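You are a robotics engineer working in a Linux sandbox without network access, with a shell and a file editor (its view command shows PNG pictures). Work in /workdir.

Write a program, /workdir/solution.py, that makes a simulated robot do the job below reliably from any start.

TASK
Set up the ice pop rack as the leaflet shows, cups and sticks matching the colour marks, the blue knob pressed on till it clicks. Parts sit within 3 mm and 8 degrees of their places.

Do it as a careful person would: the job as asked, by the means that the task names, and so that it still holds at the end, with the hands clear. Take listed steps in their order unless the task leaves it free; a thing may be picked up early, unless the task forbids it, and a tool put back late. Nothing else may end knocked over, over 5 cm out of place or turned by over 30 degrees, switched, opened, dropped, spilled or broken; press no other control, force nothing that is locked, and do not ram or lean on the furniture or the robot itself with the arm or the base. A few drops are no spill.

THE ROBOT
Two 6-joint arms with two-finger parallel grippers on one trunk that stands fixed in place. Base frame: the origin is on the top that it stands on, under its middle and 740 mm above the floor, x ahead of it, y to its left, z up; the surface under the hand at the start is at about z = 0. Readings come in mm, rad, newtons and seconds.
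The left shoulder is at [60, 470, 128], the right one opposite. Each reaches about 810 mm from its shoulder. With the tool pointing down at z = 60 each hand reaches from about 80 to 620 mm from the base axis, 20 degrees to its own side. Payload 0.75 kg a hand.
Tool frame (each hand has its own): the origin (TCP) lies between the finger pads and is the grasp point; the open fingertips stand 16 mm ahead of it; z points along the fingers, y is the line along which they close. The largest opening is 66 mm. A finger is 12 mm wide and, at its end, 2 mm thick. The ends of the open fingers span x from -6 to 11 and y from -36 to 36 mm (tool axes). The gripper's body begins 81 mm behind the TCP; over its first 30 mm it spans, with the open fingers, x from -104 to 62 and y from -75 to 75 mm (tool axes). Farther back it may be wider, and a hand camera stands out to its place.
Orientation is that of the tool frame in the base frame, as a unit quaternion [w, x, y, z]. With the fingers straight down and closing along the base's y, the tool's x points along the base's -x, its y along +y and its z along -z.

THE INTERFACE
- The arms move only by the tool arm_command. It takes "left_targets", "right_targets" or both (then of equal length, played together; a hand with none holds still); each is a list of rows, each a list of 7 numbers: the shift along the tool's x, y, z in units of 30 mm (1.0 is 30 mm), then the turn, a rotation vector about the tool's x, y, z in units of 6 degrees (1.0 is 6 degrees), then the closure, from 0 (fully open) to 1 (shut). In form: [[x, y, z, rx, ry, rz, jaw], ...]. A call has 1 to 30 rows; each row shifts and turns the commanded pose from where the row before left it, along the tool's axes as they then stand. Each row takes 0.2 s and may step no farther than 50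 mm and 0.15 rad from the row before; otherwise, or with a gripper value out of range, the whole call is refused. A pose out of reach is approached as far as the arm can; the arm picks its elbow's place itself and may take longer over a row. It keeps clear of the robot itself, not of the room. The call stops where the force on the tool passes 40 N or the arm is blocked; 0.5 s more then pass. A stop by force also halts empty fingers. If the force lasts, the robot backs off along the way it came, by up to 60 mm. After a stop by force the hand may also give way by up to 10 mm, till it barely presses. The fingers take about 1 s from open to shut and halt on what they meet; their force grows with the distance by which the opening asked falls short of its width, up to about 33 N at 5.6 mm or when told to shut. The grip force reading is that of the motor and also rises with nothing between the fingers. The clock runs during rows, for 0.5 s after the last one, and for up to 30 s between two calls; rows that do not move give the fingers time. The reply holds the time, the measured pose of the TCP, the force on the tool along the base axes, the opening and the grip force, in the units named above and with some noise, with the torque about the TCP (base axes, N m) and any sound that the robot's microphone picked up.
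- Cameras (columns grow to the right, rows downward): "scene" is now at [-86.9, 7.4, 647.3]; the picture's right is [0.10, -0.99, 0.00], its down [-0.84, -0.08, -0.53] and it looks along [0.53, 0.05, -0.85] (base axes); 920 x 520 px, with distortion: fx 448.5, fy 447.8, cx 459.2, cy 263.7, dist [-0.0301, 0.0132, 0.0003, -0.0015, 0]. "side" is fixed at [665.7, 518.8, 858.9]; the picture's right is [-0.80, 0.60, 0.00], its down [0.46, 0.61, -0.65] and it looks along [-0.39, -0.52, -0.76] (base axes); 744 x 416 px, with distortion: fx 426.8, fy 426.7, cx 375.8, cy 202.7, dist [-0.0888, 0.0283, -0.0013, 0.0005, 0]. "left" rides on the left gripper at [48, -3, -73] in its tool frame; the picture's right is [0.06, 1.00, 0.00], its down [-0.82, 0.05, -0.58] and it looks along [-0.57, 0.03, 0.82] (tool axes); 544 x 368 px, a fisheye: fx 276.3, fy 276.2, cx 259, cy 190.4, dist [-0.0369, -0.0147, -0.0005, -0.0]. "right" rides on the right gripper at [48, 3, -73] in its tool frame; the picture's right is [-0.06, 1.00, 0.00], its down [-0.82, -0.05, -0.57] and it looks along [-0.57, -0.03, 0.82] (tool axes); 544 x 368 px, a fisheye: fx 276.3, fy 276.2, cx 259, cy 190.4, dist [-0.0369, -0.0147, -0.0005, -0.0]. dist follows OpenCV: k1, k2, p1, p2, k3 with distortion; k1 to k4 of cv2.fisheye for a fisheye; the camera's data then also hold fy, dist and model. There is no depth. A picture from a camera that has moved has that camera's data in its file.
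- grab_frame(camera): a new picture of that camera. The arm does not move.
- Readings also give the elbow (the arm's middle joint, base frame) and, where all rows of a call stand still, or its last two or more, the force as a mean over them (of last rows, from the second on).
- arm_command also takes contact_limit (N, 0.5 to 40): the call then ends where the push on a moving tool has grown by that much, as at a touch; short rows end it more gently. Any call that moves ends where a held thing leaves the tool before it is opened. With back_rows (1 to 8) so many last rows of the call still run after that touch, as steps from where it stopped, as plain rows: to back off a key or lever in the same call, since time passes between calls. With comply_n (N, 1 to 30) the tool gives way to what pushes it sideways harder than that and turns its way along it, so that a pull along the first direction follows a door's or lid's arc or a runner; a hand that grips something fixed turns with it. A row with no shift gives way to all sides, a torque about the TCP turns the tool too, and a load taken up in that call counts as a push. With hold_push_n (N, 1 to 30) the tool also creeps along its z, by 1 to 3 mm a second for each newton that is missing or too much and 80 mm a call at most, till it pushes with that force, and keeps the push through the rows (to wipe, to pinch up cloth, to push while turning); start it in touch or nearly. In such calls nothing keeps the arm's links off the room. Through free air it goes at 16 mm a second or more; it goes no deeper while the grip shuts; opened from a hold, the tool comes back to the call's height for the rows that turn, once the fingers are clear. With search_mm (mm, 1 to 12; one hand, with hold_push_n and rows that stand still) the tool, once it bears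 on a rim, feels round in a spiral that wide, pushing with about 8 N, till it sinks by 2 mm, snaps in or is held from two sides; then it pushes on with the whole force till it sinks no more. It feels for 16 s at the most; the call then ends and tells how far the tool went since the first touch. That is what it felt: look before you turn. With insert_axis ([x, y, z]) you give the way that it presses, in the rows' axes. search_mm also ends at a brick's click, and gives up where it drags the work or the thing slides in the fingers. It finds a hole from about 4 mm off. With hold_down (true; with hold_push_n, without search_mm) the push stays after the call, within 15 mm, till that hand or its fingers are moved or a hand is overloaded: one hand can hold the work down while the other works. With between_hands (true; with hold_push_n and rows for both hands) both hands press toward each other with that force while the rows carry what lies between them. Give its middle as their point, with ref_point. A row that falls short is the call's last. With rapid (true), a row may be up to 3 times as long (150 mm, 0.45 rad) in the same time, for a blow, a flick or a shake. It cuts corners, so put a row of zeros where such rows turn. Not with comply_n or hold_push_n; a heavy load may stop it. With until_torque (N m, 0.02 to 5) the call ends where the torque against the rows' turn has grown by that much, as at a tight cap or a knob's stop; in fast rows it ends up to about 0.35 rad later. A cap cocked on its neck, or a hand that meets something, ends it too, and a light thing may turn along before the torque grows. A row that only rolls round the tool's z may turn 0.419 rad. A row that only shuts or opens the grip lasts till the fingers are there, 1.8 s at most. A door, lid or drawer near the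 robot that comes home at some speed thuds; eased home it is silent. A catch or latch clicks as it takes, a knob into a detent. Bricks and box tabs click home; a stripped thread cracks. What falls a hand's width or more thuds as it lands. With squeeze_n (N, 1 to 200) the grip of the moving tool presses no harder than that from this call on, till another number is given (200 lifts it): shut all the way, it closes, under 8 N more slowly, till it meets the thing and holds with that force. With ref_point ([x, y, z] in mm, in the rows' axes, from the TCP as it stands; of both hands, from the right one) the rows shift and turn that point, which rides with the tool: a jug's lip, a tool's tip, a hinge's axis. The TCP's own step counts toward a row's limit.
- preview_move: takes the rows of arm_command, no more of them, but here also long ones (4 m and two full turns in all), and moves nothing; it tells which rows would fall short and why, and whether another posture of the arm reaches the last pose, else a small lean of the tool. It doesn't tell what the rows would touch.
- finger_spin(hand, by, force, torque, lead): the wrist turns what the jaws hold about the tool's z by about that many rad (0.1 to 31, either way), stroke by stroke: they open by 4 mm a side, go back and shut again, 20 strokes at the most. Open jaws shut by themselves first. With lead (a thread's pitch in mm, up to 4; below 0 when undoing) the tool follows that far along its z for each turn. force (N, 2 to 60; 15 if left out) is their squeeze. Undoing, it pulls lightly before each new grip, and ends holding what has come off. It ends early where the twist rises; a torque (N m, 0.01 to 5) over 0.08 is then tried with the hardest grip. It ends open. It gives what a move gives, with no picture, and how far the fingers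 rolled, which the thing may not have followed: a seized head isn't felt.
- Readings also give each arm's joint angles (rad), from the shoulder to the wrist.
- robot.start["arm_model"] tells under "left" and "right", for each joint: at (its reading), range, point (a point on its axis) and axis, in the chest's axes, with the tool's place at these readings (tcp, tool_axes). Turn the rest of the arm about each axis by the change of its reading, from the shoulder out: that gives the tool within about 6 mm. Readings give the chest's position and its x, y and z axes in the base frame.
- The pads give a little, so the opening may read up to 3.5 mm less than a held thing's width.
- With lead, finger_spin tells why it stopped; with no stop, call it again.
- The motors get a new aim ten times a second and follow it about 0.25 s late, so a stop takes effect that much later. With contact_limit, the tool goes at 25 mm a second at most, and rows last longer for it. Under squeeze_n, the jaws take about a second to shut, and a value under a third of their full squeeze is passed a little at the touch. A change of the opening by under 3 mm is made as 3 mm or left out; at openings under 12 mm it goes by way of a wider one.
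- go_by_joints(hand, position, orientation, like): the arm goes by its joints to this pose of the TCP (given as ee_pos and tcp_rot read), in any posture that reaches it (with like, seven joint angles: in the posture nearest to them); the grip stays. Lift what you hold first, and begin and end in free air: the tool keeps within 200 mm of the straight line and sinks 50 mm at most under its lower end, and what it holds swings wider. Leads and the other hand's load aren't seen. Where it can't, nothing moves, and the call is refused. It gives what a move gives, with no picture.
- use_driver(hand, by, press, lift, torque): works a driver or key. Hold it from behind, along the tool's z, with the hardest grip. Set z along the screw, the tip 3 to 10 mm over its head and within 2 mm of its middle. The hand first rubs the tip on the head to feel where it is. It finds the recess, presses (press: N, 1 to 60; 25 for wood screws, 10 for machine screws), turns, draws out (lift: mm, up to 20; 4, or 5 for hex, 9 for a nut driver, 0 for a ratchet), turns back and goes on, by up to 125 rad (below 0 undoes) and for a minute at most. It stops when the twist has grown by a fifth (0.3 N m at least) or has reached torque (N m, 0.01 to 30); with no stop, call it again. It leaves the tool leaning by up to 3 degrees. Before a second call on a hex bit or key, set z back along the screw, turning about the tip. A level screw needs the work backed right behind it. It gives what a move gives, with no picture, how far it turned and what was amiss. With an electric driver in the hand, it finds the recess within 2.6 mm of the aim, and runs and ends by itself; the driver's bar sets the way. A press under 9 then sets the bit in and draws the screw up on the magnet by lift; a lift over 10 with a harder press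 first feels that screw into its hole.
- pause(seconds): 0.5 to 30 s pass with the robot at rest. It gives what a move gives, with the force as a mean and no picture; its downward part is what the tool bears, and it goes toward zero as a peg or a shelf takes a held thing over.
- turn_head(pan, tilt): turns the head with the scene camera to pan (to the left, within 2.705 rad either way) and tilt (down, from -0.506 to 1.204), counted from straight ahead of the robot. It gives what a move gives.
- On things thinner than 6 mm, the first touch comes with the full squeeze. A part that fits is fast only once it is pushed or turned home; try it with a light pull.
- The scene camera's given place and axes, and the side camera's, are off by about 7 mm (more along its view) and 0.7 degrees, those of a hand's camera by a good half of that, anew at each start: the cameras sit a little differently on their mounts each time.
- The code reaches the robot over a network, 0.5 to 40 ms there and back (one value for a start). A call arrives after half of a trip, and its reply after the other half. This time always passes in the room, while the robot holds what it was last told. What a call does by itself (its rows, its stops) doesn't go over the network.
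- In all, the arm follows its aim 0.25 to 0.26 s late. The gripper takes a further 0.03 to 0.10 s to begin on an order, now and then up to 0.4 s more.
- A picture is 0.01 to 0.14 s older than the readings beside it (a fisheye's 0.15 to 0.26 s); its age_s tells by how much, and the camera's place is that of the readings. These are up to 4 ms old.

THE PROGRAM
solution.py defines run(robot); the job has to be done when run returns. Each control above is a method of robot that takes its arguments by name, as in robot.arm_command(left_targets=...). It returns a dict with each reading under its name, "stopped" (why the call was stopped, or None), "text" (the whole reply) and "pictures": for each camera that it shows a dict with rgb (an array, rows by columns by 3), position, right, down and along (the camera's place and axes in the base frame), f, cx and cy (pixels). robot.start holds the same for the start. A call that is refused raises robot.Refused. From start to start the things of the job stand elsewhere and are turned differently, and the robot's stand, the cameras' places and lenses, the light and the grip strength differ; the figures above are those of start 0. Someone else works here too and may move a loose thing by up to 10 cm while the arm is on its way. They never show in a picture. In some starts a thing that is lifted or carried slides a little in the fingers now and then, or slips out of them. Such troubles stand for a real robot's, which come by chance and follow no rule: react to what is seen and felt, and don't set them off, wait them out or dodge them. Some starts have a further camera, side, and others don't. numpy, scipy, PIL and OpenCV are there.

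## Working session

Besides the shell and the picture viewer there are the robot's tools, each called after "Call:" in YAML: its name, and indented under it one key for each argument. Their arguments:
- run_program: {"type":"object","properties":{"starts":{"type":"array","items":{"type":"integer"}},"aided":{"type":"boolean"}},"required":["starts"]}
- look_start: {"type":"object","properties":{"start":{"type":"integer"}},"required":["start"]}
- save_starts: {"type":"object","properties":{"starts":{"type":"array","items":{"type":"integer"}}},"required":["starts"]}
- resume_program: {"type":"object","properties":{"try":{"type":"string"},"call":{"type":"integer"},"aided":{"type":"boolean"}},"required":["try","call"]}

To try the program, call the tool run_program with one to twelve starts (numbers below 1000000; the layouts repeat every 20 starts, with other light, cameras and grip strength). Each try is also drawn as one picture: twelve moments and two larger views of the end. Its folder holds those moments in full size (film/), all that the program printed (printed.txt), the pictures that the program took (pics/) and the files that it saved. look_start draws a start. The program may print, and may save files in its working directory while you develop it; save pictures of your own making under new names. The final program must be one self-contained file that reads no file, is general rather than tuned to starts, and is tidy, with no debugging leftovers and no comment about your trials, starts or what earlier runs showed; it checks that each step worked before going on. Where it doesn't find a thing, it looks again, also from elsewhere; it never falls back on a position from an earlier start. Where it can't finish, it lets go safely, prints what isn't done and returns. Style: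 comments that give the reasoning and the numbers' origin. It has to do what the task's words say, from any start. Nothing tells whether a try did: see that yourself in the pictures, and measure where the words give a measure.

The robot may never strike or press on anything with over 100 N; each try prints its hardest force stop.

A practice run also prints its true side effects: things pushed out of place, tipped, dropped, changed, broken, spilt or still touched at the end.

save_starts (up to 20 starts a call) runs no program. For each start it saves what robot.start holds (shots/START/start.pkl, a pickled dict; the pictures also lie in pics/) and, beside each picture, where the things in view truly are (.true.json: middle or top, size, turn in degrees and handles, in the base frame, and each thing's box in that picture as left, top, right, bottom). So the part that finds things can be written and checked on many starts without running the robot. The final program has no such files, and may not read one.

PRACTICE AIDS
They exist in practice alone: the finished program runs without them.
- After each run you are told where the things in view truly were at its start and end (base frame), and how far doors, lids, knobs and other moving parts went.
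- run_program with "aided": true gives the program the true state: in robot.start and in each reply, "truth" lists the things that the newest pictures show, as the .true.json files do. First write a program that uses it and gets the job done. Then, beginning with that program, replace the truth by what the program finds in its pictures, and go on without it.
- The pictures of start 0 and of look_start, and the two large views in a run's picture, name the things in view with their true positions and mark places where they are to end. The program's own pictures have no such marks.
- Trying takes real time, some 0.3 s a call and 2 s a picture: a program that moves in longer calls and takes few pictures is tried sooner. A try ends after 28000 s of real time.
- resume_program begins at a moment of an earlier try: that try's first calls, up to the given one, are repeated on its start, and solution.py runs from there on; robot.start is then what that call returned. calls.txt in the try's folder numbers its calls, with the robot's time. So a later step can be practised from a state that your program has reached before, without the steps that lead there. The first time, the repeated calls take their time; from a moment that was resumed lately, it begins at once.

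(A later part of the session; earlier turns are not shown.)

```bash
cd /workdir; cat src/70_plan*
```

```text
# ---------------------------------------------------------------- choosing grasps and ways

# `tool` is the tool's pose in the part's frame. `lean` turns it about the line along which the fingers close,
# from straight above the part; where it is positive the hand camera is underneath.
Grasp = collections.namedtuple("Grasp", "tool width opening lean cost")


def grasps(kind, holds):
    """Each hold is (closing axis, width, z of the faces' middle, how far the tips pass that, cost)."""
    found = []
    for (axis, width, z, depth, cost), lean in itertools.product(holds, range(-170, 181, 10)):
        closing = np.eye(3)[axis]
        R = np.column_stack([np.cross(closing, -UP), closing, -UP]) @ rot_y(-lean * DEG)
        tool = pose(z * UP + depth * R[:, 2] - R @ PAD, R)
        if clearance([(PALM, tool)], [(kind.hull, np.eye(4))]) > 0:
            found.append(Grasp(tool, width, min(width + 14, WIDEST), lean * DEG, cost))
    return found


# The tips stop short of a flange's or a handle's lower edge, since that comes to lie on the rack.
GRASPS = {CUP: grasps(CUP, [(0, 52, -5.5, 3, 0), (1, 32, -5.5, 3, 0.8), (0, 39, -52, 2, 2), (1, 19, -52, 2, 2)]),
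          STICK: grasps(STICK, [(0, 24, -14, 6, 0), (1, 12, -12, 4, 1.5), (0, 24, -14, 0, 1)]),
          KNOB: grasps(KNOB, [(0, 26, -5.7, 3.5, 0), (0, 17, -19, 2, 2)]),
          GUIDE: grasps(GUIDE, [(0, 56, -4, 2.5, 0)])}
STANDOFF = 55.0   # from here the hand camera sees a part whole, between the open fingers
PARKED = np.array([0.0, -0.57, 2.09, 0.0, 1.62, 0.0])   # folded over its foot, out of the scene camera's way

# One carry: the poses of the tool as it takes the part, and of the part as it is let go.
Carry = collections.namedtuple("Carry", "arm grasp tool place end cost")


def backed_off(tool, by):
    return tool @ pose((0, 0, -by))


def awkwardness(hand, tool, rise):
    """What it costs to work at a pose, coming along the fingers or from `rise` above; infinite out of reach.
    Near a straight elbow half a mm takes 20 mrad at the joints, and the arm gets jerky."""
    lean = np.arccos(np.clip(-tool[2, 2], -1, 1))
    if lean > 65 * DEG or abs(tool[2, 1]) > 0.6:
        return np.inf
    q = joints_for(hand, tool)
    room, elbow = leeway(q), q[2]
    for other in (backed_off(tool, STANDOFF), shifted(tool, rise * UP)):
        there = joints_for(hand, other)
        room, elbow = min(room, leeway(there)), min(elbow, there[2])
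        if room < 0.06 or np.abs(there - q).max() > 1.2:
            return np.inf
    return ((lean / (40 * DEG)) ** 4 + 2 * max(0.3 - room, 0) + 12 * max(0.9 - elbow, 0) ** 2
            + 0.1 * abs(q[5]) + 0.2 * abs(q[3]))


def lowest(bodies):
    return min(apply(T, shape.corners)[:, 2].min() for shape, T in bodies)


class Place:
    """A pose in which a part stands or could be put down, and what each grasp costs there."""

    def __init__(self, world, thing, T, holder=None, penalty=0.0):
        self.world, self.kind, self.T, self.holder, self.penalty = world, thing.kind, T, holder, penalty
        self.others = world.bodies([thing]) + [(STAND, np.eye(4))]
        # `rise` takes the part's foot 12 mm over all that lies beside it.
        foot = apply(T, thing.kind.hull.probes)
        near = [apply(B, b.probes) for b, B in world.bodies([thing, world.leaflet])]
        near = np.vstack(near)
        near = near[(near[:, :2] > foot[:, :2].min(0) - 8).all(1) & (near[:, :2] < foot[:, :2].max(0) + 8).all(1)]
        self.rise = max(near[:, 2].max(initial=0) + 12 - foot[:, 2].min(), 30)
        self.reached, self.cleared = {}, {}

    def reachable(self, arm):
        """{index of a grasp: [(cost, the part's pose)]} by reach and lean alone."""
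        if arm not in self.reached:
            self.reached[arm] = found = {}
            for (i, grasp), T in itertools.product(enumerate(GRASPS[self.kind]), self.kind.alike(self.T)):
                tool = T @ grasp.tool
                cost = awkwardness(arm.hand, tool, self.rise)
                if cost < np.inf and self.world.is_indoors(tool):
                    if self.holder and self.kind is STICK:
                        # The handle hides the blade's tip from a camera above it.
                        cost += np.interp(grasp.lean / DEG, (-20, -10, 10, 35, 45), (6, 2, 0, 0, 4))
                    found.setdefault(i, []).append((cost, T))
        return self.reached[arm]

    def cost(self, arm, i):
        """(cost, the part's pose) of grasp i with clearances counted in; the cost is infinite where it collides."""
        if (arm, i) not in self.cleared:
            grasp, best = GRASPS[self.kind][i], (np.inf, None)
            for cost, T in sorted(self.reachable(arm).get(i, ()), key=lambda c: c[0]):
                if cost < best[0]:
                    room = room_for(arm, T @ grasp.tool, grasp.opening, self.others)
                    best = min(best, (cost + 0.25 * max(7 - room, 0) if room > 0.5 else np.inf, T), key=lambda c: c[0])
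            self.cleared[arm, i] = best
        return self.cleared[arm, i]


def room_for(arm, tool, opening, others):
    """The least clearance of the open hand at a pose and on its way there."""
    room = 7.0
    for back in (0, 20, STANDOFF):
        bodies = arm_bodies(arm.hand, joints_for(arm.hand, backed_off(tool, back)), opening)[:3]
        room = min(room, 3 * lowest(bodies), clearance(bodies, others, 7))
        if room < 0:
            break
    return room


def best_carry(arms, start, end):
    """The cheapest way to take a part from one place to another in one grip, or None."""
    if not arms:
        return None
    options = []
    for arm in arms:
        here, there = start.reachable(arm), end.reachable(arm)
        options += [(GRASPS[start.kind][i].cost + min(c for c, _ in here[i]) + min(c for c, _ in there[i]), arm, i)
                    for i in here if i in there]
    best = None
    for bound, arm, i in sorted(options, key=lambda o: o[0]):
        if best and bound >= best.cost:
            break
        grasp, (take, T) = GRASPS[start.kind][i], start.cost(arm, i)
        if take < np.inf:
            put, at = end.cost(arm, i)
            if put < np.inf and (not best or grasp.cost + take + put < best.cost):
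                best = Carry(arm, grasp, T @ grasp.tool, end, at, grasp.cost + take + put)
    return best


def free_spots(world, thing, count=5):
    """Places on the table that are well clear of everything, both arms' reach counting for most."""
    grid = np.array(list(itertools.product(range(90, 520, 20), range(-400, 401, 20), [40.0])))
    room = np.minimum(world.inside_table(grid) - 60, STAND.distance(grid) - 30)
    for shape, T in world.bodies([thing]):
        corners = apply(T, shape.corners)[:, :2]
        edges = ConvexHull(corners).equations
        room = np.minimum(room, (grid[:, :2] @ edges[:, :2].T + edges[:, 2]).max(1))
    reach = np.max([norm(grid - shoulder(hand), axis=1) for hand in SIDES], 0)
    score = np.where(room > thing.kind.hull.half[:2].max() + 22, np.minimum(room, 90) - 0.5 * np.maximum(reach - 540, 0), -np.inf)
    spots = []
    while len(spots) < count and score.max() > -np.inf:
        spots.append(grid[score.argmax(), :2])
        score[norm(grid[:, :2] - spots[-1], axis=1) < 70] = -np.inf
    return spots


def stopovers(world, thing, lying):
    """Places where a part can be put down to be taken anew: standing ones, or lying ones too."""
    kind, places = thing.kind, []
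    if kind is STICK:
        # A stick stands only in a slot, and one in a slot of its own colour would be a step out of turn.
        for holder, T in world.sockets(STICK, [thing]):
            y = apply(inv(world.rack.T), T[:3, 3])[1]
            if holder is not world.guide or world.marks[np.abs(np.array(SLOTS) - y).argmin()] != thing.colour:
                places.append(Place(world, thing, T, holder, 1.5))
    for R, rarity in kind.lies if lying else kind.lies[:1]:
        upright = R[2, 2] > 0.999
        if upright or lying and abs(R[2, 2]) < 0.35:
            span = 2 * np.pi / kind.spins if upright else 2 * np.pi
            for xy, yaw in itertools.product(free_spots(world, thing), np.arange(0, span - 0.01, 30 * DEG)):
                places.append(Place(world, thing, kind.resting(rot_z(yaw) @ R, xy), None, 1 + rarity))
    return places


def best_route(world, arms, thing, goal):
    """The carries that take a part to the goal at least cost, by way of up to two stopovers; or None."""
    def total(route):
        return sum(c.cost + c.place.penalty + 2 for c in route)

    start = Place(world, thing, thing.T)
    direct = best_carry(arms, start, goal)
    routes = [[direct]] if direct else []
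    for lying in (False, True):
        if routes and min(map(total, routes)) < (12 if lying else 5.5):
            break
        places = stopovers(world, thing, lying)
        lasts = {p: best_carry(arms, p, goal) for p in places if p.T[2, 2] > 0.999}
        lasts = sorted(((c.cost, p, c) for p, c in lasts.items() if c), key=lambda l: l[0])
        routes += [[first, last] for _, p, last in lasts[:16] if (first := best_carry(arms, start, p))]
        if lying and not routes:
            firsts = sorted((c for p in places if (c := best_carry(arms, start, p))), key=lambda c: c.cost)
            routes += [[first, second, last] for first in firsts[:12] for _, p, last in lasts[:10]
                       if (second := best_carry(arms, first.place, p))]
    return min(routes, key=total, default=None)


def raised(hand, q, by):
    """The angles that lift the tool straight up as far as the arm can, and by the shoulder alone for the rest."""
    tool = tool_at(hand, q)
    for lift in range(by, 0, -20):
        there = joints_for(hand, shifted(tool, lift * UP))
        if leeway(there) > 0 and np.abs(there - q).max() < 1:
            q, by = there, by - lift
            break
    return q - [0, by / max(norm((tool[:3, 3] - shoulder(hand))[:2]), 250), 0, 0, 0, 0]


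def way_between(arm, goal, opening, others):
    """Joint angles, a row apart, that take the arm to the goal clear of everything; or None."""
    def state(q):
        bodies = arm.bodies(q, opening)
        bodies = bodies[:3] + bodies[5:]   # the upper arm never comes near anything
        return bodies[0][1][:3, 3], clearance(bodies, others, 25), lowest(bodies)

    def is_clear(q, margin, height):
        # Near its ends the way may be as tight and as low as they are.
        at, room, low = state(q)
        return (room > min(margin, *(r + 0.006 * margin * norm(at - p) for p, r, _ in ends)) - 3
                and low > min(height, *(z + 0.7 * norm((at - p)[:2]) for p, _, z in ends)) - 8)

    def rows(a, b):
        far, turn = gap(tool_at(arm.hand, a), tool_at(arm.hand, b))
        count = 1 + int(max(far / 32, turn / 0.11, np.abs(b - a).max() / 0.11))
        return list(np.linspace(a, b, count + 1)[1:])

    start = arm.q
    ends = state(start), state(goal)
    folded = np.r_[(start[0] + goal[0]) / 2, PARKED[1:5], (start[5] + goal[5]) / 2]
    vias = [], [folded], [raised(arm.hand, folded, 100)]
    heights = sorted(itertools.product((0, 50, 100, 170), repeat=2), key=sum)
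    # A good way keeps 25 mm off what is known, and 110 mm up, over any part that someone may have moved.
    for (margin, height), via, (up, down) in itertools.product(((25, 110), (12, 40)), vias, heights):
        corners = ([start] + [raised(arm.hand, start, up)] * (up > 0) + via
                   + [raised(arm.hand, goal, down)] * (down > 0) + [goal])
        path = [q for a, b in zip(corners, corners[1:]) for q in rows(a, b)]
        if all(is_clear(q, margin, height) for q in path[2::3] + path[::3] + path[1::3]):
            # The last row is cut up so that the arm eases in.
            before = ([start] + path)[-2]
            return path[:-1] + [before + share * (goal - before) for share in (0.6, 0.9, 1)]
    return None
```

```bash
cd /workdir; sed -n 1,260p src/80_job*
```

```text
# ---------------------------------------------------------------- the job

Seat = collections.namedtuple("Seat", "kind colour y z")   # where a part's top ends up, in the rack's frame


def tool_pose(at, camera_side, lean):
    """The tool pointing down with its camera toward a heading, and leaning that way."""
    return pose(at, rot_z(camera_side) @ rot_x(np.pi) @ rot_y(-lean))


class Job:
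    def __init__(self, robot):
        self.robot, self.world = robot, World()
        self.arms = [Arm(robot, hand) for hand in SIDES]
        self.head_error = np.eye(4)
        self.handled, self.trail = None, None   # the part last gone for, and where it last was

    # ---- looking and getting about

    def look(self, arm=None):
        """A picture from an arm's camera, or from the head's."""
        camera = arm.hand if arm else "scene"
        covers = [(STAND, np.eye(4))] + [b for other in self.arms if other is not arm for b in other.bodies()]
        if arm:
            covers.append((fingers(round(arm.opening), 1.0), arm.tool))
        view = View(self.robot.grab_frame(camera=camera)["pictures"][camera], covers)
        view.T = arm.tool @ arm.mount if arm else view.T @ self.head_error
        return view

    def obstacles(self, arm):
        return self.world.bodies() + [(STAND, np.eye(4))] + [b for other in self.arms if other is not arm for b in other.bodies()]

    def travel(self, arm, goal, opening=None):
        """Take an arm to these joint angles, with the other one parked. Gives whether it got there."""
        if goal is not PARKED:
            for other in self.arms:
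                if other is not arm:
                    self.park(other)
        for _ in range(3):
            path = way_between(arm, goal, max(opening or 0, arm.opening), self.obstacles(arm))
            if path is None:
                note("no way")  #D
                return False
            if opening is not None:
                arm.jaw = 1 - opening / WIDEST
            if arm.follow(path):
                return True
        return False

    def park(self, arm):
        if np.abs(arm.q - PARKED).max() > 0.15 and not self.travel(arm, PARKED):
            raise Unfinished(f"the {arm.hand} arm finds no free way back")

    def can_stand(self, arm, tool, room):
        q = joints_for(arm.hand, tool)
        bodies = arm_bodies(arm.hand, q, WIDEST)[:3]
        return (leeway(q) > 0.1 and lowest(bodies) > 110 and self.world.is_indoors(tool)
                and clearance(bodies, self.obstacles(arm), room) >= room)

    # ---- getting to know the table and the robot

    def find_fixtures(self):
        """Find the rack and the leaflet, turning the head where they don't show."""
        world = self.world
        for head in (None, (0.0, 1.0), (0.4, 0.95), (-0.4, 0.95), (0.0, 0.75)):
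            if head:
                self.robot.turn_head(pan=head[0], tilt=head[1])
            view = self.look()
            world.find_table(view)
            if world.find_rack(view) and world.find_leaflet(view):
                return view
        raise Unfinished("the rack or its leaflet is not to be seen")

    def calibrate(self, scene):
        """The readings are off by some degrees in each joint, and each camera sits a little off its mount.
        The fingers show how a hand's camera sits, and the rack, seen from three sides by each, shows the rest."""
        world, sightings = self.world, []
        guess = np.r_[world.rack.T[:2, 3], heading(world.rack.T[:, 0])]

        def errors(x):
            rack = pose((x[0], x[1], DECK), rot_z(x[2]))
            found = [miss(tool_at(arm.hand, angles + x[3:].reshape(2, 6)[self.arms.index(arm)]) @ arm.mount,
                          rack @ inv(seen), (0, 0, 100)) / np.repeat([0.8, 0.005], 3) for arm, angles, seen in sightings]
            return np.r_[(x[:3] - guess) / (12, 12, 0.015), x[3:] / np.tile(np.repeat([0.012, 0.04], 3), 2), *found]

        for arm in self.arms:
            side, shots = SIDES[arm.hand], []
            for at, camera_side, lean, opening in (((0, 150, 125), 90, 10, 66), ((-90, 90, 125), 170, 5, 50),
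                                                   ((0, 70, 120), 90, 35, 34)):
                tool = world.rack.T @ tool_pose(np.multiply(at, (1, side, 1)), side * camera_side * DEG, lean * DEG)
                inward = unit((shoulder(arm.hand) - tool[:3, 3]) * (1, 1, 0))
                tool = next((T for by in range(0, 240, 20) if self.can_stand(arm, T := shifted(tool, by * inward), 30)), None)
                if tool is not None and self.travel(arm, joints_for(arm.hand, tool), opening):
                    shots.append((self.look(arm), arm.angles, arm.opening))
            nominal = arm.mount
            found = search_and_fit(lambda d: [Sight(view, blade, inv(nominal @ nudge(d)) @ pose((0, s * opening / 2, 0)), [], "dark")
                                              for view, _, opening in shots for s, blade in FINGER_BLADES.items()],
                                   [2.2, 2.2, 4, 0.004, 0.004, 0.004])
            arm.mount = nominal @ nudge(found.x)
            note("mount", arm.hand, found.x * [1, 1, 1, 57, 57, 57], np.array(found.shares))  #D
            for view, angles, opening in shots:
                tool = tool_at(arm.hand, angles + arm.offsets)
                view.T = tool @ arm.mount
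                covers = [(fingers(round(opening), 1.0), tool)]
                known = any(a is arm for a, _, _ in sightings)
                found = search_and_fit(lambda d: [sight(view, RACK.shape, world.rack.T, covers, camera=view.T @ nudge(d))],
                                       np.repeat([4, 0.015] if known else [9, 0.04], 3), 4000, 6)
                note("rack", found.x * [1, 1, 1, 57, 57, 57], found.shares[0])  #D
                show("cal", [sight(view, RACK.shape, world.rack.T, covers, camera=view.T @ nudge(found.x))])  #D
                if found.shares[0] > 0.55:
                    sightings.append((arm, angles, inv(view.T @ nudge(found.x)) @ world.rack.T))
                    x = least_squares(errors, np.r_[guess, np.zeros(12)], loss="soft_l1", f_scale=2).x
                    world.rack.T = pose((x[0], x[1], DECK), rot_z(x[2]))
                    self.arms[0].offsets, self.arms[1].offsets = x[3:].reshape(2, 6)
            if not any(a is arm for a, _, _ in sightings):
                raise Unfinished(f"the {arm.hand} hand's camera doesn't make out the rack")
        note("offsets", x[:2], x[2:] / DEG, "\n", errors(x)[15:].reshape(-1, 6))  #D
        found = search_and_fit(lambda d: [sight(scene, RACK.shape, world.rack.T, scene.covers, camera=scene.T @ nudge(d))],
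                               [5, 5, 9, 0.008, 0.008, 0.008])
        self.head_error = nudge(found.x)
        note("head", found.x * [1, 1, 1, 57, 57, 57], found.shares)  #D
        scene = View(scene.picture, scene.covers)
        scene.T = scene.T @ self.head_error
        world.find_table(scene)
        world.find_leaflet(scene)
        return scene

    def survey(self):
        for arm in self.arms:
            self.park(arm)
        view = self.look()
        self.world.update(view)
        show_world("survey", self.world, view)  #D
        return view

    def unseen(self, view, points):
        """Which points a picture doesn't show."""
        own = apply(inv(view.T), points)
        hidden = ~view.shows(view.lens(own), 15) | (own[:, 2] < 20) | (norm(own, axis=1) > (380 if view.fisheye else np.inf))
        for shape, T in view.covers + self.world.bodies():
            back = inv(T)
            hidden[~hidden] = shape.hides(apply(back, view.T[:3, 3]), apply(back, points[~hidden]))
        return hidden

    def hunt(self, wanted):
        """Look for missing things with the head, then with the hands: where one was lost, and where the head can't see."""
        world, view = self.world, self.survey()
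        if all(t.T is not None for t in wanted):
            return
        grid = np.array(list(itertools.product(range(-40, 720, 22), range(-700, 701, 22), [8.0])))
        grid = grid[(world.inside_table(grid) > 30) & (STAND.distance(grid) > 10)]
        for shape, T in world.bodies():
            grid = grid[shape.distance(apply(inv(T), grid)) > 6]
        behind, aside = apply(inv(world.leaflet.T), grid)[:, :2].T
        grid = grid[behind < np.where(np.abs(aside) < 210, 0, 150)]
        worth = 0.05 + self.unseen(view, grid)
        if self.handled in wanted:
            worth *= 1 + 8 * np.exp(-(norm(grid[:, :2] - self.trail[:2], axis=1) / 150) ** 2)
        lens, rng = self.look(self.arms[0]), np.random.default_rng(len(grid))
        for _ in range(14):
            options = []
            for target in rng.choice(grid, 150, p=worth / worth.sum()):
                arm = self.arms[rng.integers(2)]
                tool = tool_pose((0, 0, 0), rng.uniform(-np.pi, np.pi), rng.uniform(-35, 25) * DEG)
                # The clearest part of a hand's picture lies 15 degrees off the fingers' way, beside their tips.
                sightline = tool[:3, :3] @ (-0.26, 0, 0.97)
                tool[:3, 3] = target - rng.uniform(220, 280) * sightline - tool[:3, :3] @ arm.mount[:3, 3]
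                if self.can_stand(arm, tool, 25):
                    lens.T, lens.covers = tool @ arm.mount, [(fingers(WIDEST), tool)]
                    options.append((worth @ self.unseen(lens, grid), arm, tool))
            _, arm, tool = min(options, key=lambda o: o[0], default=(0, None, None))
            if arm and self.travel(arm, joints_for(arm.hand, tool), WIDEST):
                view = self.look(arm)
                world.update(view, 400)
                show_world("hunt", world, view)  #D
                if all(t.T is not None for t in wanted):
                    return
                worth[~self.unseen(view, grid)] *= 0.15

    # ---- taking and putting

    def take(self, thing, carry):
        """Look at a part from close by, and lift it. Gives False, with empty hands, where it is not as planned."""
        world, arm, grasp = self.world, carry.arm, carry.grasp
        planned = carry.tool @ inv(grasp.tool)
        view = self.look(arm)
        thing.T = None
        world.update(view, 260)
        show_world("hover", world, view, thing)  #D
        for back, slack in ((22, 20), (0, 6)):
            if thing.T is None:
                break
            T = thing.kind.nearest(thing.T, planned)
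            tool, (far, turn) = T @ grasp.tool, gap(T, planned)
            note("seen off by", as_nudge(inv(planned) @ T) * [1, 1, 1, 57, 57, 57])  #D
            if far > slack or turn > 20 * DEG or room_for(arm, tool, grasp.opening, world.bodies([thing])) < -1:
                break
            planned = T
            if back:
                arm.glide(backed_off(tool, back))
                view = self.look(arm)
                world.recheck(view, thing)
                show_world("near", world, view, thing)  #D
                continue
            arm.trim(backed_off(tool, 20), PAD, (1.5, 1.5, 4, 0.03, 0.03, 0.03))
            arm.feel(tool, 7)
            note("at grasp", miss(arm.tool, tool, PAD) * [1, 1, 1, 57, 57, 57])  #D
            if norm(miss(arm.tool, tool, PAD)[:3]) < 5 and arm.trim(tool, PAD, (2.5, 2.5, 1.5, 0.05, 0.05, 0.05)):
                arm.set_jaws(0)
                note("width", arm.opening, miss(arm.tool, tool, PAD) * [1, 1, 1, 57, 57, 57])  #D
                # The pads give, so the opening reads about 1.2 mm less than the width.
                if abs(arm.opening + 1.2 - grasp.width) < 3:
                    # Shutting centres the part between the fingers and squares it to them.
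                    d = as_nudge(inv(arm.tool) @ tool) * (1, 0, 1, 0, 1, 0)
                    rise = Place(world, thing, T).rise
                    arm.load, arm.grip, arm.width = thing, nudge(d) @ inv(grasp.tool), arm.opening
                    thing.T, thing.held, thing.home = None, True, None
                    arm.glide(shifted(arm.tool, (rise + 4) * UP), 10)
                    return True
                arm.set_jaws(grasp.opening)
        if gap(arm.tool, backed_off(carry.tool, STANDOFF))[0] > 15:
            arm.glide(backed_off(arm.tool, 40))
        return False

    def see_grip(self, arm, view):
        """Measure how the part sits in the fingers; it may have slid or swung."""
        thing, about = arm.load, apply(inv(arm.grip), PAD)
        own = view.covers[-1:]

        def sights(d):
            return [sight(view, thing.kind.shape, arm.tool @ varied(arm.grip, d, about), own, thing.colour)]

        near = fit(sights, [2.5, 1, 2.5, 0.025, 0.08, 0.025], (10, 5, 3))
        wide = search_and_fit(sights, [5, 1, 6, 0.025, 0.25, 0.025], 1500, 2)
        found = wide if wide.shares[0] > near.shares[0] + 0.04 else near
        note("grip", found.x * [1, 1, 1, 57, 57, 57], near.shares[0], wide.shares[0])  #D
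        if found.shares[0] > 0.3:
            arm.grip = varied(arm.grip, found.x, about)
        view.covers.append((thing.kind.hull, arm.tool @ arm.grip))

    def see_holder(self, arm, view, holder, seat):
        """Where a hand's picture puts a seat of the rack or the guide, or None. What is left of the arm's error
        cancels that way, since the held part is measured in the same picture."""
        shape = GUIDE_HOLES if holder.kind is GUIDE else holder.kind.shape
        covers, about = self.world.covers(view, [holder]), apply(inv(holder.T), seat[:3, 3])
        T = shifted(holder.T, arm.drift)
        found = fit(lambda d: [sight(view, shape, varied(T, d, about), covers)], [2.5, 2.5, 1.5, 0.012, 0.012, 0.012], (8, 4, 3))
        note("holder", (found.x + np.r_[arm.drift, 0, 0, 0]) * [1, 1, 1, 57, 57, 57], found.shares[0], np.diag(found.spread)[:3] ** 0.5)  #D
        self.last = sight(view, shape, varied(T, found.x, about), covers)  #D
        if found.shares[0] < 0.35 or np.diag(found.spread)[:2].max() > 1:
            return None
        seen = varied(shifted(seat, arm.drift), found.x, (0, 0, 0))
        arm.drift = arm.drift + 0.3 * found.x[:3]
        return seen

    def insert(self, arm, place, nominal):
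        """Line the held part up over its seat by sight, and feel it down. Gives whether it went in."""
        kind = arm.load.kind
        entry, foot = ENTRIES[kind], -2 * kind.hull.half[2] * UP
        hover, seat = entry.height + 5, shifted(nominal, arm.drift)
```

```bash
cd /workdir; sed -n 260,510p src/80_job*
```

```text
        hover, seat = entry.height + 5, shifted(nominal, arm.drift)

        def look_again():
            nonlocal seat
            view = self.look(arm)
            self.see_grip(arm, view)
            seen = self.see_holder(arm, view, place.holder, nominal)
            show("aim", [self.last, sight(view, arm.load.kind.shape, arm.tool @ arm.grip, view.covers[-2:-1], arm.load.colour)])  #D
            seat = seat if seen is None else seen

        def tool_for(height):
            return seat @ pose((*aside, height)) @ inv(arm.grip)

        def astray():
            note("error", miss(arm.tool, tool_for(hover), apply(arm.grip, foot)) * [1, 1, 1, 57, 57, 57])  #D
            return np.abs(miss(arm.tool, tool_for(hover), apply(arm.grip, foot)) / entry.tolerance).max()

        # The guide hides the whole rack under it, so the rack is looked at past its side.
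        over = arm.tool
        if kind is GUIDE:
            arm.glide(shifted(over, -50 * nominal[:3, 0]))
        look_again()
        if kind is GUIDE:
            arm.glide(over)
        for step in ((0, 0), (0, 1), (0, -1), (1, 0), (-1, 0), (0, 2), (0, -2)):
            aside = np.multiply(step, entry.play)
            if room_for(arm, tool_for(0), arm.width + 6, place.others) < -1 or not arm.glide(tool_for(hover), 10):
                return False
            for _ in range(3):
                arm.trim(tool_for(hover), apply(arm.grip, foot), entry.tolerance)
                look_again()
                if astray() < 1.5:
                    break
            # Short strides where it enters and where it lands. The knob stops short: it has to be pressed.
            end, height = 6 if kind is KNOB else 0, hover
            for goal, stride in ((max(entry.height - 8, end + 2), 4), (end + 8, 12), (end, 4)):
                through = height < goal + 1 or arm.feel(tool_for(goal), stride)
                height = (apply(inv(seat) @ arm.tool @ arm.grip, foot) - foot)[2]
                note("down", apply(inv(seat) @ arm.tool @ arm.grip, foot) - foot, arm.reply[arm.hand + "_contact_force"])  #D
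                if not through:
                    break
            if height < end + 4:
                return True
            arm.glide(shifted(arm.tool, (hover - height) * UP), 10)
        return False

    def set_down(self, arm, T):
        """Put the held part on the table, after a look at the spot. Gives whether it got there."""
        world, view = self.world, self.look(arm)
        self.see_grip(arm, view)
        world.update(view, 260)
        if (clearance([(arm.load.kind.hull, T)], world.bodies([world.battens]), 5) < 5
                or room_for(arm, T @ inv(arm.grip), arm.width + 6, world.bodies()) < 0
                or not arm.glide(shifted(T, 8 * UP) @ inv(arm.grip))):
            return False
        arm.trim(shifted(T, 8 * UP) @ inv(arm.grip), PAD, (5, 5, 3, 0.025, 0.025, 0.1))
        arm.feel(shifted(T, -4 * UP) @ inv(arm.grip), 3, 4)
        note("set down", (arm.tool @ arm.grip)[2, 3] - T[2, 3])  #D
        return True

    def let_go(self, arm):
        thing, arm.load = arm.load, None
        thing.T, thing.held = arm.tool @ arm.grip, False
        self.trail = thing.middle
        arm.set_jaws(arm.width + 15)
        arm.glide(backed_off(arm.tool, STANDOFF - 10), 8)

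    def put(self, arm, place, T):
        """Take the held part to a place and let go of it there. Gives False, still holding it, where that fails."""
        thing, over = arm.load, shifted(T, (place.rise + 8) * UP)
        if not self.travel(arm, joints_for(arm.hand, over @ inv(arm.grip))):
            return False
        arm.clicked = False
        if not (self.insert(arm, place, T) if place.holder else self.set_down(arm, T)):
            return False
        locks = place.holder and thing.kind is KNOB
        if locks:
            arm.press()
        self.let_go(arm)
        if locks and not arm.clicked:
            # The knob may have slid in the grip; the shut fingertips can't slide past its top.
            start = arm.tool
            tips = pose(T[:3, 3] + 8 * UP - start[:3, :3] @ PAD, start[:3, :3])
            arm.set_jaws(0)
            arm.glide(shifted(tips, 10 * UP))
            arm.trim(shifted(tips, 10 * UP), PAD, (1.5, 1.5, 3, 0.05, 0.05, 0.05))
            arm.feel(shifted(tips, -4 * UP), 4)
            arm.press()
            arm.glide(start)
        return True

    def put_aside(self, arm, origin):
        """Put the held part where its grip allows, so that it can be taken anew."""
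        options = [(place.penalty + awkwardness(arm.hand, T @ inv(arm.grip), place.rise), place, T)
                   for place in stopovers(self.world, arm.load, True) + origin for T in place.kind.alike(place.T)]
        roomy = ((place, T) for cost, place, T in sorted(options, key=lambda o: o[0])
                 if cost < np.inf and room_for(arm, T @ inv(arm.grip), arm.width + 15, place.others) > 1)
        if not any(self.put(arm, place, T) for place, T in itertools.islice(roomy, 3)):
            raise Unfinished(f"there is no place to put {arm.load} down")

    def check(self, arm, thing, seat):
        """See whether a part sits in its seat. The seats centre the parts, so one that is off is far off."""
        world, view = self.world, self.look(arm)
        nominal = self.seat_pose(seat)
        thing.T = nominal
        seen = self.see_holder(arm, view, world.guide if seat.kind is GUIDE else self.holder(seat), nominal)
        if seat.kind is GUIDE:
            T, there = seen, nominal
        else:
            there = shifted(nominal, arm.drift) if seen is None else seen
            T, share = world.refine(view, Guess(thing.kind, there, 0, True), thing.colour, [thing])
            show("check", [self.last, sight(view, thing.kind.shape, T, world.covers(view, [thing]), thing.colour)])  #D
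            note("share", share)  #D
            T = T if share > 0.4 else None
        if T is not None and (seat.kind is not KNOB or arm.clicked):
            # One picture tells a thing's distance far less well than its direction.
            off, sightline = T[:3, 3] - there[:3, 3], unit(there[:3, 3] - view.T[:3, 3])
            note("check", thing, off, norm(np.cross(off, sightline)), off @ sightline, gap(there, thing.kind.nearest(T, there))[1] / DEG)  #D
            if norm(np.cross(off, sightline)) < 3 and abs(off @ sightline) < 7 and gap(there, thing.kind.nearest(T, there))[1] < 8 * DEG:
                thing.home = seat
                return True
        note("CHECK FAILED")  #D
        world.update(view, 260)
        return False

    # ---- the leaflet's steps

    def seat_pose(self, seat):
        if seat.kind in (KNOB, STICK):
            return self.world.guide.T @ pose((0, seat.y, seat.z - 20))
        return self.world.rack.T @ pose((0, seat.y, seat.z))

    def holder(self, seat):
        return self.world.guide if seat.kind in (KNOB, STICK) else self.world.rack

    def seats(self):
        """In the leaflet's order: cups on the left, then on the right, guide, knob, sticks on the left, then on the right."""
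        marks = list(zip(self.world.marks, SLOTS))
        return ([Seat(CUP, colour, y, 12) for colour, y in marks] + [Seat(GUIDE, "pale", 0, 20), Seat(KNOB, "blue", 0, 46)]
                + [Seat(STICK, colour, y, 48) for colour, y in marks])

    def open_seats(self):
        return [seat for seat in self.seats() if all(t.home != seat for t in self.world.loose)]

    def work_on(self, seat):
        """Carry a part one stage toward a seat."""
        world = self.world
        things = [t for t in world.loose if (t.kind, t.colour) == seat[:2] and not t.home]
        if missing := [t for t in things if t.T is None]:
            self.hunt(missing)
        # Of two like parts, one that is on its way goes first, else the one farther to the seat's side.
        known = sorted((t for t in things if t.T is not None), key=lambda t: (t is not self.handled, -t.middle[1] * seat.y))
        for thing in known:
            if route := best_route(world, self.arms, thing, Place(world, thing, self.seat_pose(seat), self.holder(seat))):
                break
        else:
            raise Unfinished(f"no grasp takes {things[0]} to its place" if known else f"{things[0]} is not to be found")
        note("=====", thing, thing.middle, seat.y, [(c.arm.hand, c.grasp.width, round(c.grasp.lean / DEG), round(float(c.cost), 1)) for c in route])  #D
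        self.handled, self.trail = thing, thing.middle
        carry, arm = route[0], route[0].arm
        if not self.travel(arm, joints_for(arm.hand, backed_off(carry.tool, STANDOFF)), carry.grasp.opening):
            self.survey()
            return
        if gap(thing.T, self.seat_pose(seat))[0] < 12 and self.check(arm, thing, seat):
            return
        origin = [Place(world, thing, carry.tool @ inv(carry.grasp.tool))] * (thing.kind is GUIDE)
        with self.minding_slips(arm):
            if not self.take(thing, carry):
                return
            if not self.put(arm, carry.place, carry.end):
                self.put_aside(arm, origin)
            elif len(route) == 1:
                self.check(arm, thing, seat)

    @contextlib.contextmanager
    def minding_slips(self, arm):
        try:
            yield
        except Slipped:
            note("SLIPPED", arm.reply["text"].split("time_s")[0], arm.tool[:3, 3])  #D
            arm.load.held, arm.load = False, None
            self.trail = arm.tool[:3, 3]
            arm.glide(shifted(arm.tool, 30 * UP))
            self.survey()

    def get_ready(self):
        if dev_resume(self): return  #D
        for arm in self.arms:
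            self.park(arm)
        scene = self.find_fixtures()
        self.world.update(scene)
        scene = self.calibrate(scene)
        for thing in self.world.loose:
            thing.T = None
        self.world.update(scene)
        show_world("survey", self.world, scene)  #D

    def review(self):
        """With the hands out of the way, see with the head that the knob and the sticks are still there."""
        view = self.survey()
        for thing in self.world.loose:
            if thing.kind in (KNOB, STICK):
                self.world.recheck(view, thing)
                note("review", thing, thing.T is not None and thing.T[:3, 3] - self.seat_pose(thing.home)[:3, 3])  #D
                if thing.T is None or gap(thing.T, self.seat_pose(thing.home))[0] > 10:
                    thing.home = None

    def work(self):
        self.get_ready()
        tries = collections.Counter()
        while seats := self.open_seats():
            dev_dump(self)  #D
            tries[seats[0]] += 1
            if tries[seats[0]] > 12:
                raise Unfinished(f"the {seats[0].kind.name} won't stay in its place")
            self.work_on(seats[0])
            if not self.open_seats():
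                self.review()

    def withdraw(self):
        """Put down whatever is held, at the worst on what lies under it, and get the hands clear."""
        for arm in sorted(self.arms, key=lambda a: a.load is None):
            with contextlib.suppress(Unfinished, self.robot.Refused), self.minding_slips(arm):
                if arm.load:
                    self.put_aside(arm, [])
            with contextlib.suppress(Unfinished, self.robot.Refused), self.minding_slips(arm):
                if arm.load:
                    arm.feel(shifted(arm.tool, -lowest(arm.bodies()) * UP), 6, 4)
                    self.let_go(arm)
                self.park(arm)


def run(robot):
    robot = dev_begin(robot)  #D
    job = Job(robot)
    try:
        job.work()
        print("The rack is set up.")
    except (Unfinished, robot.Refused) as trouble:
        job.withdraw()
        left = [str(t) for t in job.world.pops + [job.world.guide, job.world.knob] if not t.home]
        print(f"Not finished: {trouble}. Not in place: {', '.join(left)}.")
    finally:  #D
        dev_end(job)  #D
```

```bash
cd /workdir/dev; for f in build.py hooks.py ed.py replay.py grab.py leads.py sh.py lib.py util.py t_survey.py t_plan.py; do echo "#### $f"; cat $f; done
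```

```text
#### build.py
# python dev/build.py [final] [RUN:CALL] [extra.py]
import glob,sys,pickle
s=''.join(open(f).read() for f in sorted(glob.glob('/workdir/src/*.py')))
if 'final' in sys.argv: s=''.join(l for l in s.splitlines(True) if not l.rstrip().endswith('#D'))
else:
    s+=open('/workdir/dev/hooks.py').read()
    for a in sys.argv[1:]:
        if ':' in a:
            from util import rundir;r,c=a.split(':');c=int(c);S=pickle.load(open(rundir(r)+'/states.pkl','rb'))
            if c not in S: sys.exit(f'states: {list(S)}')
            s+=f'\nRESUME={S[c]!r}\n'
        elif a.endswith('.py'): s+='\n'+open(a).read()
compile(s,'solution','exec');open('/workdir/solution.py','w').write(s);print(len(s.splitlines()),'lines')
#### hooks.py


# ---------------------------------------------------------------- development only
import pickle as _pickle, time as _time, traceback as _tb, os as _os
np.set_printoptions(suppress=True, linewidth=200, precision=2)
_D = {"n": 0, "t": 0, "log": [], "pic": 0, "t0": _time.time(), "truth": None, "dir": "."}


def note(*a):
    print(f"[{_D['n']} {_D['t']:.0f}s]", *[f"{x:.2f}" if isinstance(x, float) else x for x in a], flush=True)


def show(name, sights):
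    if not sights or _D["dir"] is None:
        return
    v = sights[0].view
    k = 2 if v.fisheye else 1.5
    im = cv2.resize(v.rgb, None, fx=k, fy=k, interpolation=cv2.INTER_CUBIC)
    for s in sights:
        e = Edges(s, 3)
        if len(e.points):
            for p, b in zip(e.start, e.choose(s.seen, 1.0)[1]):
                cv2.circle(im, tuple(int(round(x)) for x in ((p + .5) * k - .5) * 8), 7, (255, 0, 255) if b < .3 else (0, 0, 255), -1, cv2.LINE_AA, 3)
    cv2.imwrite(f"{_D['dir']}/v{_D['n']:04d}_{name}.jpg", (im[::-1, ::-1] if v.fisheye else im)[..., ::-1], [1, 80])


def show_world(name, w, v, thing=None):
    ts = [t for t in w.known() if t.kind is not BATTENS and (not v.fisheye or norm(t.middle - v.T[:3, 3]) < 400)]
    show(name, [sight(v, t.kind.shape, t.T, w.covers(v, [t])) for t in ts])
    lost = [str(t) for t in w.loose if t.T is None and not t.held]
    if thing is not None and thing.T is not None:
        tr = [t for t in _D["truth"] or [] if t["name"].endswith(thing.kind.name)]
        tr = min(tr, key=lambda t: norm(thing.middle - t["centre"]), default=None)
        note(name, thing.middle, f"tilt {tilt(thing.T) / DEG:.0f}", *(["true off", thing.middle - tr["centre"], tr["tilt"]] if tr else []), *(["lost", lost] if lost else []))
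    else:
        note(name, "lost", lost)


class _Spy:
    def __init__(s, robot):
        s._r, s.start, s.Refused = robot, robot.start, robot.Refused
        s._add("start", {}, robot.start)

    def _add(s, n, k, r):
        d = {a: b for a, b in r.items() if a != "pictures"}
        d["pictures"] = {c: dict(p, rgb=cv2.imencode(".png", p["rgb"])[1]) for c, p in r.get("pictures", {}).items()}
        _D["log"].append((n, k, d, None))
        _D["t"] = r.get("time_s", _D["t"])
        if "truth" in r and n == "grab_frame":
            _D["truth"] = r["truth"]["things"] if isinstance(r["truth"], dict) else r["truth"]
        extra = [l for l in r.get("text", "").split("\n") if "sound" in l or "hear" in l or "microphone" in l]
        if extra:
            note("SOUND", extra)

    def __getattr__(s, n):
        def f(**k):
            _D["n"] += 1
            try:
                r = getattr(s._r, n)(**k)
            except s.Refused as e:
                note("REFUSED", n, e)
                _D["log"].append((n, k, {"refused": str(e)}, None))
                raise
            s._add(n, k, r)
            return r
        return f


def dev_begin(robot):
    return _Spy(robot)


def dev_end(job):
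    note("real", _time.time() - _D["t0"], "cpu", _time.process_time(), "pictures", sum(l[0] == "grab_frame" for l in _D["log"]))
    if _D["dir"] == ".":
        _pickle.dump(_D["log"], open("log.pkl", "wb"))


def dev_state(job):
    w = job.world
    seats = job.seats()
    return dict(arms=[(a.offsets, a.mount, a.lag.weights, a.lag.spread, a.aim, a.adrift, a.jaw) for a in job.arms],
                things=[(t.T, seats.index(t.home) if t.home else None) for t in [w.rack, w.leaflet, w.battens] + w.loose],
                marks=w.marks, table=w.table, head=job.head_error)


def dev_dump(job):
    _D.setdefault("states", {})[_D["n"]] = _pickle.dumps(dev_state(job))
    if _D["dir"] == ".":
        _pickle.dump(_D["states"], open("states.pkl", "wb"))


def dev_resume(job):
    if "RESUME" not in globals():
        return False
    s, w = _pickle.loads(RESUME), job.world
    w.marks, w.table, job.head_error = s["marks"], s["table"], s["head"]
    for a, v in zip(job.arms, s["arms"]):
        a.offsets, a.mount, a.lag.weights, a.lag.spread, a.aim, a.adrift, a.jaw = v
    for t, (T, h) in zip([w.rack, w.leaflet, w.battens] + w.loose, s["things"]):
        t.T, t.home = T, None if h is None else job.seats()[h]
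    if "EXPERIMENT" in globals():
        EXPERIMENT(job)
    return True
#### ed.py
def sub(p,*pairs):
    p='/workdir/src/'+p+'.py';s=open(p).read()
    for a,b in pairs:
        assert s.count(a)==1,(p,a,s.count(a))
        s=s.replace(a,b)
    open(p,'w').write(s)
def span(p,a,b,new):
    p='/workdir/src/'+p+'.py';s=open(p).read()
    assert s.count(a)==1,(a,s.count(a))
    i=s.index(a);j=s.index(b,i) if b else len(s)
    open(p,'w').write(s[:i]+new+s[j:])
#### replay.py
from lib import *
from lib import _D
class End(BaseException): pass
class Replay:
    class Refused(Exception): pass
    def __init__(s,run,upto=10**9):
        s.L=load(run);s.start=s.L[0][2];s.i=0;s.upto=upto
    def __getattr__(s,n):
        def f(**k):
            s.i+=1
            if s.i>=len(s.L) or s.i>s.upto: raise End('end')
            m,kk,r,_=s.L[s.i]
            if m!=n: raise End(f'differs at {s.i}: {n} vs {m}')
            if 'refused' in r: raise s.Refused(r['refused'])
            return r
        return f
def replay(run,upto=10**9,dir=None):
    _D['dir']=dir
    job=Job(dev_begin(Replay(run,upto)))
    try: job.work()
    except (End,Unfinished) as e: print('ENDED',repr(e))
    return job
#### grab.py
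# cached(run) -> {call: dict(picture, T, covers..., world things)} replayed with that run's own solution.py
from replay import *
import lib
def views(run,upto=10**9):
    src=open(rundir(run)+'/solution.py').read()
    G={'__name__':'sol'};exec(src,G);G['_D']['dir']=None;D=G['_D'];G['note']=lambda *a:None
    V={};ol=G['Job'].look
    def look(s,arm=None):
        v=ol(s,arm);w=s.world
        V[D['n']]=dict(picture=v.picture,T=v.T,rack=w.rack.T,hand=arm and arm.hand,tool=arm and arm.tool,opening=arm and arm.opening,grip=arm.grip if arm and arm.load else None,
           load=arm and arm.load and (arm.load.kind.name,arm.load.colour),truth=D['truth'],marks=w.marks,table=w.table,caller=sys._getframe(1).f_code.co_name,
           arms=[(a.hand,a.q,a.opening) for a in s.arms],handled=None if getattr(s,'handled',None) is None else w.loose.index(s.handled),
           world=[(t.T,t.held,bool(t.home)) for t in [w.rack,w.leaflet,w.battens]+w.loose]);return v
    G['Job'].look=look
    job=G['Job'](G['dev_begin'](Replay(run,upto)))
    try: job.work()
    except (End,G['Unfinished']): pass
    return V
import sys
def cached(run,upto=10**9):
    f='/tmp/views'+str(run).replace('/','_')+'.pkl'
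    if not os.path.exists(f): pickle.dump(views(run,upto),open(f,'wb'))
    return pickle.load(open(f,'rb'))
def mk(d):
    c=[(STAND,np.eye(4))]+[b for h,q,o in d['arms'] if h!=d['hand'] for b in arm_bodies(h,q,o)]
    v=View(d['picture'],c+([(fingers(round(d['opening']),1.0),d['tool'])] if d['hand'] else []));v.T=d['T'];return v
def mkworld(d):
    w=World();w.marks,w.table=d['marks'],d['table']
    for t,(T,held,home) in zip([w.rack,w.leaflet,w.battens]+w.loose,d['world']): t.T,t.held,t.home=T,held,home
    return w
#### leads.py
# python dev/leads.py RUN from to [RESUME run:call] : joint motion and lead for each call
import sys;from replay import *
import lib
from lib import _D
run=sys.argv[1];a,b=map(int,sys.argv[2:4])
src=open(rundir(run)+'/solution.py').read()
G={'__name__':'sol'};exec(src,G);G['_D']['dir']=None;_D=G['_D']
os_=G['Arm'].send
def send(s,aims,**o):
    a0=s.angles;m0=s.aim;r=os_(s,aims,**o)
    if a<=_D['n']<=b: print(_D['n'],s.hand[0],'daim',(1000*(s.aim-m0)).round(0),'dq',(1000*(s.angles-a0)).round(1),'lead',(1000*(s.aim-s.angles)).round(1),'F',s.reply[s.hand+'_contact_force'],'q2 %.2f'%s.angles[2],sys._getframe(1).f_code.co_name,sys._getframe(2).f_code.co_name)
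    return r
G['Arm'].send=send
on=G['note'];G['note']=lambda *x:on(*x) if a<=_D['n']<=b and x[0]!='feel' else None
job=G['Job'](G['dev_begin'](Replay(run,b)))
try: job.work()
except End: pass
for arm in job.arms: print(arm.lag.weights*1000)
#### sh.py
# python dev/sh.py RUN/START from to [cols scale]  -> /tmp/a.png with the overlays of those calls
import sys;from util import *
a,b=map(int,sys.argv[2:4]);cols=int(sys.argv[4]) if len(sys.argv)>4 else 3;sc=float(sys.argv[5]) if len(sys.argv)>5 else 1.5/cols
fs=[f for f in sorted(glob.glob(rundir(sys.argv[1])+'/v*.jpg')) if a<=int(f.split('/')[-1][1:5])<=b]
sheet([cv2.resize(cv2.imread(f)[...,::-1],(1088,736)) for f in fs],cols,scale=sc,labels=[f.split('/')[-1] for f in fs])
#### lib.py
import os; os.environ["OPENBLAS_NUM_THREADS"]="1"
import glob as _g
for _f in sorted(_g.glob('/workdir/src/*.py')): exec(compile(open(_f).read(),_f,'exec'))
exec(open('/workdir/dev/hooks.py').read());_D['dir']=None
from util import *
np.set_printoptions(suppress=True,linewidth=200,precision=2)
def overlay(sights,scale=2,flip=True,crop=None):
    v=sights[0][0];im=cv2.resize(v.rgb,None,fx=scale,fy=scale,interpolation=cv2.INTER_CUBIC)
    for s in sights:
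        e=Edges(s,3)
        if not len(e.points): continue
        g,b=e.choose(s.seen,1.0)
        for p,bb in zip(e.start,b):
            cv2.circle(im,tuple(int(round(x)) for x in ((p+.5)*scale-.5)*8),7,(255,0,255) if bb<.3 else (0,0,255),-1,cv2.LINE_AA,3)
    if crop is not None: im=im[max(0,int(crop[1]*scale)):int(crop[3]*scale),max(0,int(crop[0]*scale)):int(crop[2]*scale)]
    return im[::-1,::-1] if flip and v.fisheye else im
def painted(v):
    col=dict(table=(0,90,90),pale=(220,220,220),wood=(150,90,20),red=(255,0,0),yellow=(255,255,0),green=(0,255,0),blue=(0,80,255))
    return sum(v.paint(c)[...,None]*np.array(k) for c,k in col.items()).clip(0,255).astype(np.uint8)
from basic import q2R
def read_pose(r,h): return pose(r[h+'_ee_pos'],Rotation.from_quat(np.roll(r[h+'_tcp_rot'],-1)).as_matrix())
def start(i): return pickle.load(open(f'/workdir/shots/{i}/start.pkl','rb'))
def truth(i):
    T={}
    for f in glob.glob(f'/workdir/shots/{i}/pics/*.true.json'):
        for t in json.load(open(f))['things']: T[(t['name'],tuple(t['centre']))]=t
    return list(T.values())
#### util.py
import pickle,cv2,numpy as np,glob,json
def rundir(run):
    r,*s=str(run).split('/')
    return sorted(glob.glob(f'/workdir/runs/{int(r):03d}_start{s[0] if s else "*"}'))[0]
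def load(run):
    L=pickle.load(open(rundir(run)+'/log.pkl','rb'))
    for l in L:
        for p in l[2].get('pictures',{}).values():
            if p['rgb'].ndim<3: p['rgb']=cv2.imdecode(p['rgb'],1)
    return L
def shots(log):
    out=[];last=log[0][2]
    for i,(n,k,r,note) in enumerate(log):
        if 'left_ee_pos' in r: last=r
        if n=='grab_frame': out.append((k['camera'],r['pictures'][k['camera']],last,r.get('truth'),i))
    return out
def sheet(ims,cols,path='/tmp/a.png',scale=1,labels=None):
    ims=[cv2.resize(np.ascontiguousarray(i),None,fx=scale,fy=scale,interpolation=cv2.INTER_CUBIC if scale>1 else cv2.INTER_AREA) for i in ims]
    if labels is not None:
        for i,l in zip(ims,labels): cv2.putText(i,str(l),(5,18),0,.6,(255,255,255),2)
    h=max(i.shape[0] for i in ims);w=max(i.shape[1] for i in ims)
    rows=-(-len(ims)//cols);S=np.zeros((rows*h,cols*w,3),np.uint8)
    for k,i in enumerate(ims): S[k//cols*h:k//cols*h+i.shape[0],k%cols*w:k%cols*w+i.shape[1]]=i
    cv2.imwrite(path,S[...,::-1])
#### t_survey.py
import sys,time
from lib import *
NAMES={'ice pop cup':'cup','ice pop stick':'stick','lock knob':'knob','stick guide':'guide','cup rest':'cup rest','stick rest':'stick rest'}
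def compare(w,T,tol=14):
    out=[];used=set()
    for t in T:
        k=next((v for n,v in NAMES.items() if t['name'].endswith(n)),None)
        if k is None: continue
        c=[x for x in w.loose if x.kind.name==k and x.T is not None and (k not in('cup','stick') or t['name'].startswith(x.colour))]
        x=min(c,key=lambda x:norm(x.middle-t['centre']),default=None)
        if x is None or norm(x.middle-t['centre'])>40: out.append(f"MISS {t['name']} {t['centre']}");continue
        used.add(x);dy=wrap(heading(x.T[:,1])-t['yaw']*DEG,np.pi)/DEG;dt=tilt(x.T)/DEG-t['tilt']
        if norm(x.middle-t['centre'])>tol or (abs(dy)>10 and k!='knob' and not t['tilt']) or abs(dt)>6: out.append(f"off {t['name']} {np.round(x.middle-t['centre'])} yaw {dy:.0f} tilt {tilt(x.T)/DEG:.0f}/{t['tilt']}")
    out+=[f"EXTRA {x} {np.round(x.middle)}" for x in w.loose if x.T is not None and x not in used and 'rest' not in x.kind.name]
    out+=[f"no {x}" for x in w.rests if x.T is None]
    return out
def draw(w,v,scale=1.5,crop=None): return overlay([sight(v,t.kind.shape,t.T,w.covers(v,[t]),None) for t in w.known()],scale,crop=crop)
if __name__=='__main__':
  ims=[]
  for i in map(int,sys.argv[1:]):
    t0=time.time();s=start(i);w=World()
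    v=View(s['pictures']['scene'],[(STAND,np.eye(4))]+[b for h in SIDES for b in arm_bodies(h,joints_read(h,s),66)])
    w.find_table(v);ok=w.find_rack(v)
    if not ok: print(i,'NO RACK');continue
    ok=w.find_leaflet(v);t1=time.time()
    if not ok: print(i,'NO LEAFLET');continue
    w.update(v)
    ys=np.arange(-1000,1000,5.);xs=np.arange(-300,1300,5.);a=ys[w.inside_table(np.c_[ys*0+400,ys])>0];b=xs[w.inside_table(np.c_[xs,xs*0-200])>0]
    print(i,''.join(c[0] for c in w.marks),np.round(w.rack.T[:2,3]),round(heading(w.rack.T[:,0])/DEG,1),'leaf',np.round(w.leaflet.T[:2,3]),round(heading(w.leaflet.T[:,0])/DEG),'table',a[0],a[-1],b[0],b[-1],f'{t1-t0:.1f}+{time.time()-t1:.1f}s',*compare(w,truth(i),22),sep=' ; ',flush=True)
    ims.append(draw(w,v,1.5,(150,50,820,450)))
  sheet(ims[:4],2)
#### t_plan.py
import sys,time
from lib import *
from t_survey import NAMES
RACKS={0:(327,-50),1:(378,-51),2:(380,-50),3:(380,50),4:(330,0),5:(380,-50),6:(380,-50),7:(330,-100),8:(380,-50),9:(380,-50),10:(380,-50),11:(380,-50),12:(380,-50),13:(380,-150),14:(330,50),15:(380,50),16:(380,50),17:(330,0),18:(380,50),19:(380,0)}
class Rb: 
    def __init__(s,st): s.start=st
def world(i):
    s=start(i);w=World()
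    v=View(s['pictures']['scene'],[(STAND,np.eye(4))]+[b for h in SIDES for b in arm_bodies(h,joints_read(h,s),66)])
    w.find_table(v);w.find_rack(v);w.find_leaflet(v);w.update(v);w.rack.T=pose((*RACKS[i],74))
    for t in w.pops+[w.knob,w.guide]: t.T=None
    for t in truth(i):
        k=next((v for n,v in NAMES.items() if t['name'].endswith(n)),None)
        if k is None: continue
        if 'rest' in k:
            x=min([x for x in w.rests if x.kind.name==k],key=lambda x:60 if x.T is None else norm(x.middle-t['centre']))
        else: x=next(x for x in w.loose if x.kind.name==k and x.T is None and (k not in('cup','stick') or t['name'].startswith(x.colour)))
        R=rot_z((t['yaw']-90)*DEG)@rot_x(t['tilt']*DEG);x.T=pose(t['centre']-R@x.kind.hull.middle,R)
    return w,[Arm(Rb(s),h) for h in SIDES]
if __name__=='__main__':
  for i in map(int,sys.argv[1:]):
    w,arms=world(i);out=[];t0=time.time()
    seats=[(CUP,c,y,12,w.rack) for c,y in zip(w.marks,SLOTS)]+[(GUIDE,'pale',0,20,w.rack),(KNOB,'blue',0,46,w.guide)]+[(STICK,c,y,48,w.guide) for c,y in zip(w.marks,SLOTS)]
    for kind,c,y,z,holder in seats:
        ts=[t for t in w.loose if t.kind is kind and t.colour==c and not t.home];T=w.rack.T@pose((0,y,z))
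        t=max(ts,key=lambda t:t.middle[1])
        r=best_route(w,arms,t,Place(w,t,T,holder))
        out.append(kind.name[0]+':'+('NONE' if not r else '>'.join(f"{c.arm.hand[0]}{c.grasp.width}@{c.grasp.lean/DEG:.0f}" for c in r)+f'({sum(c.cost for c in r):.0f})'))
        t.T=T;t.home=True
    print(i,f'{time.time()-t0:.0f}s',*out,flush=True)
```

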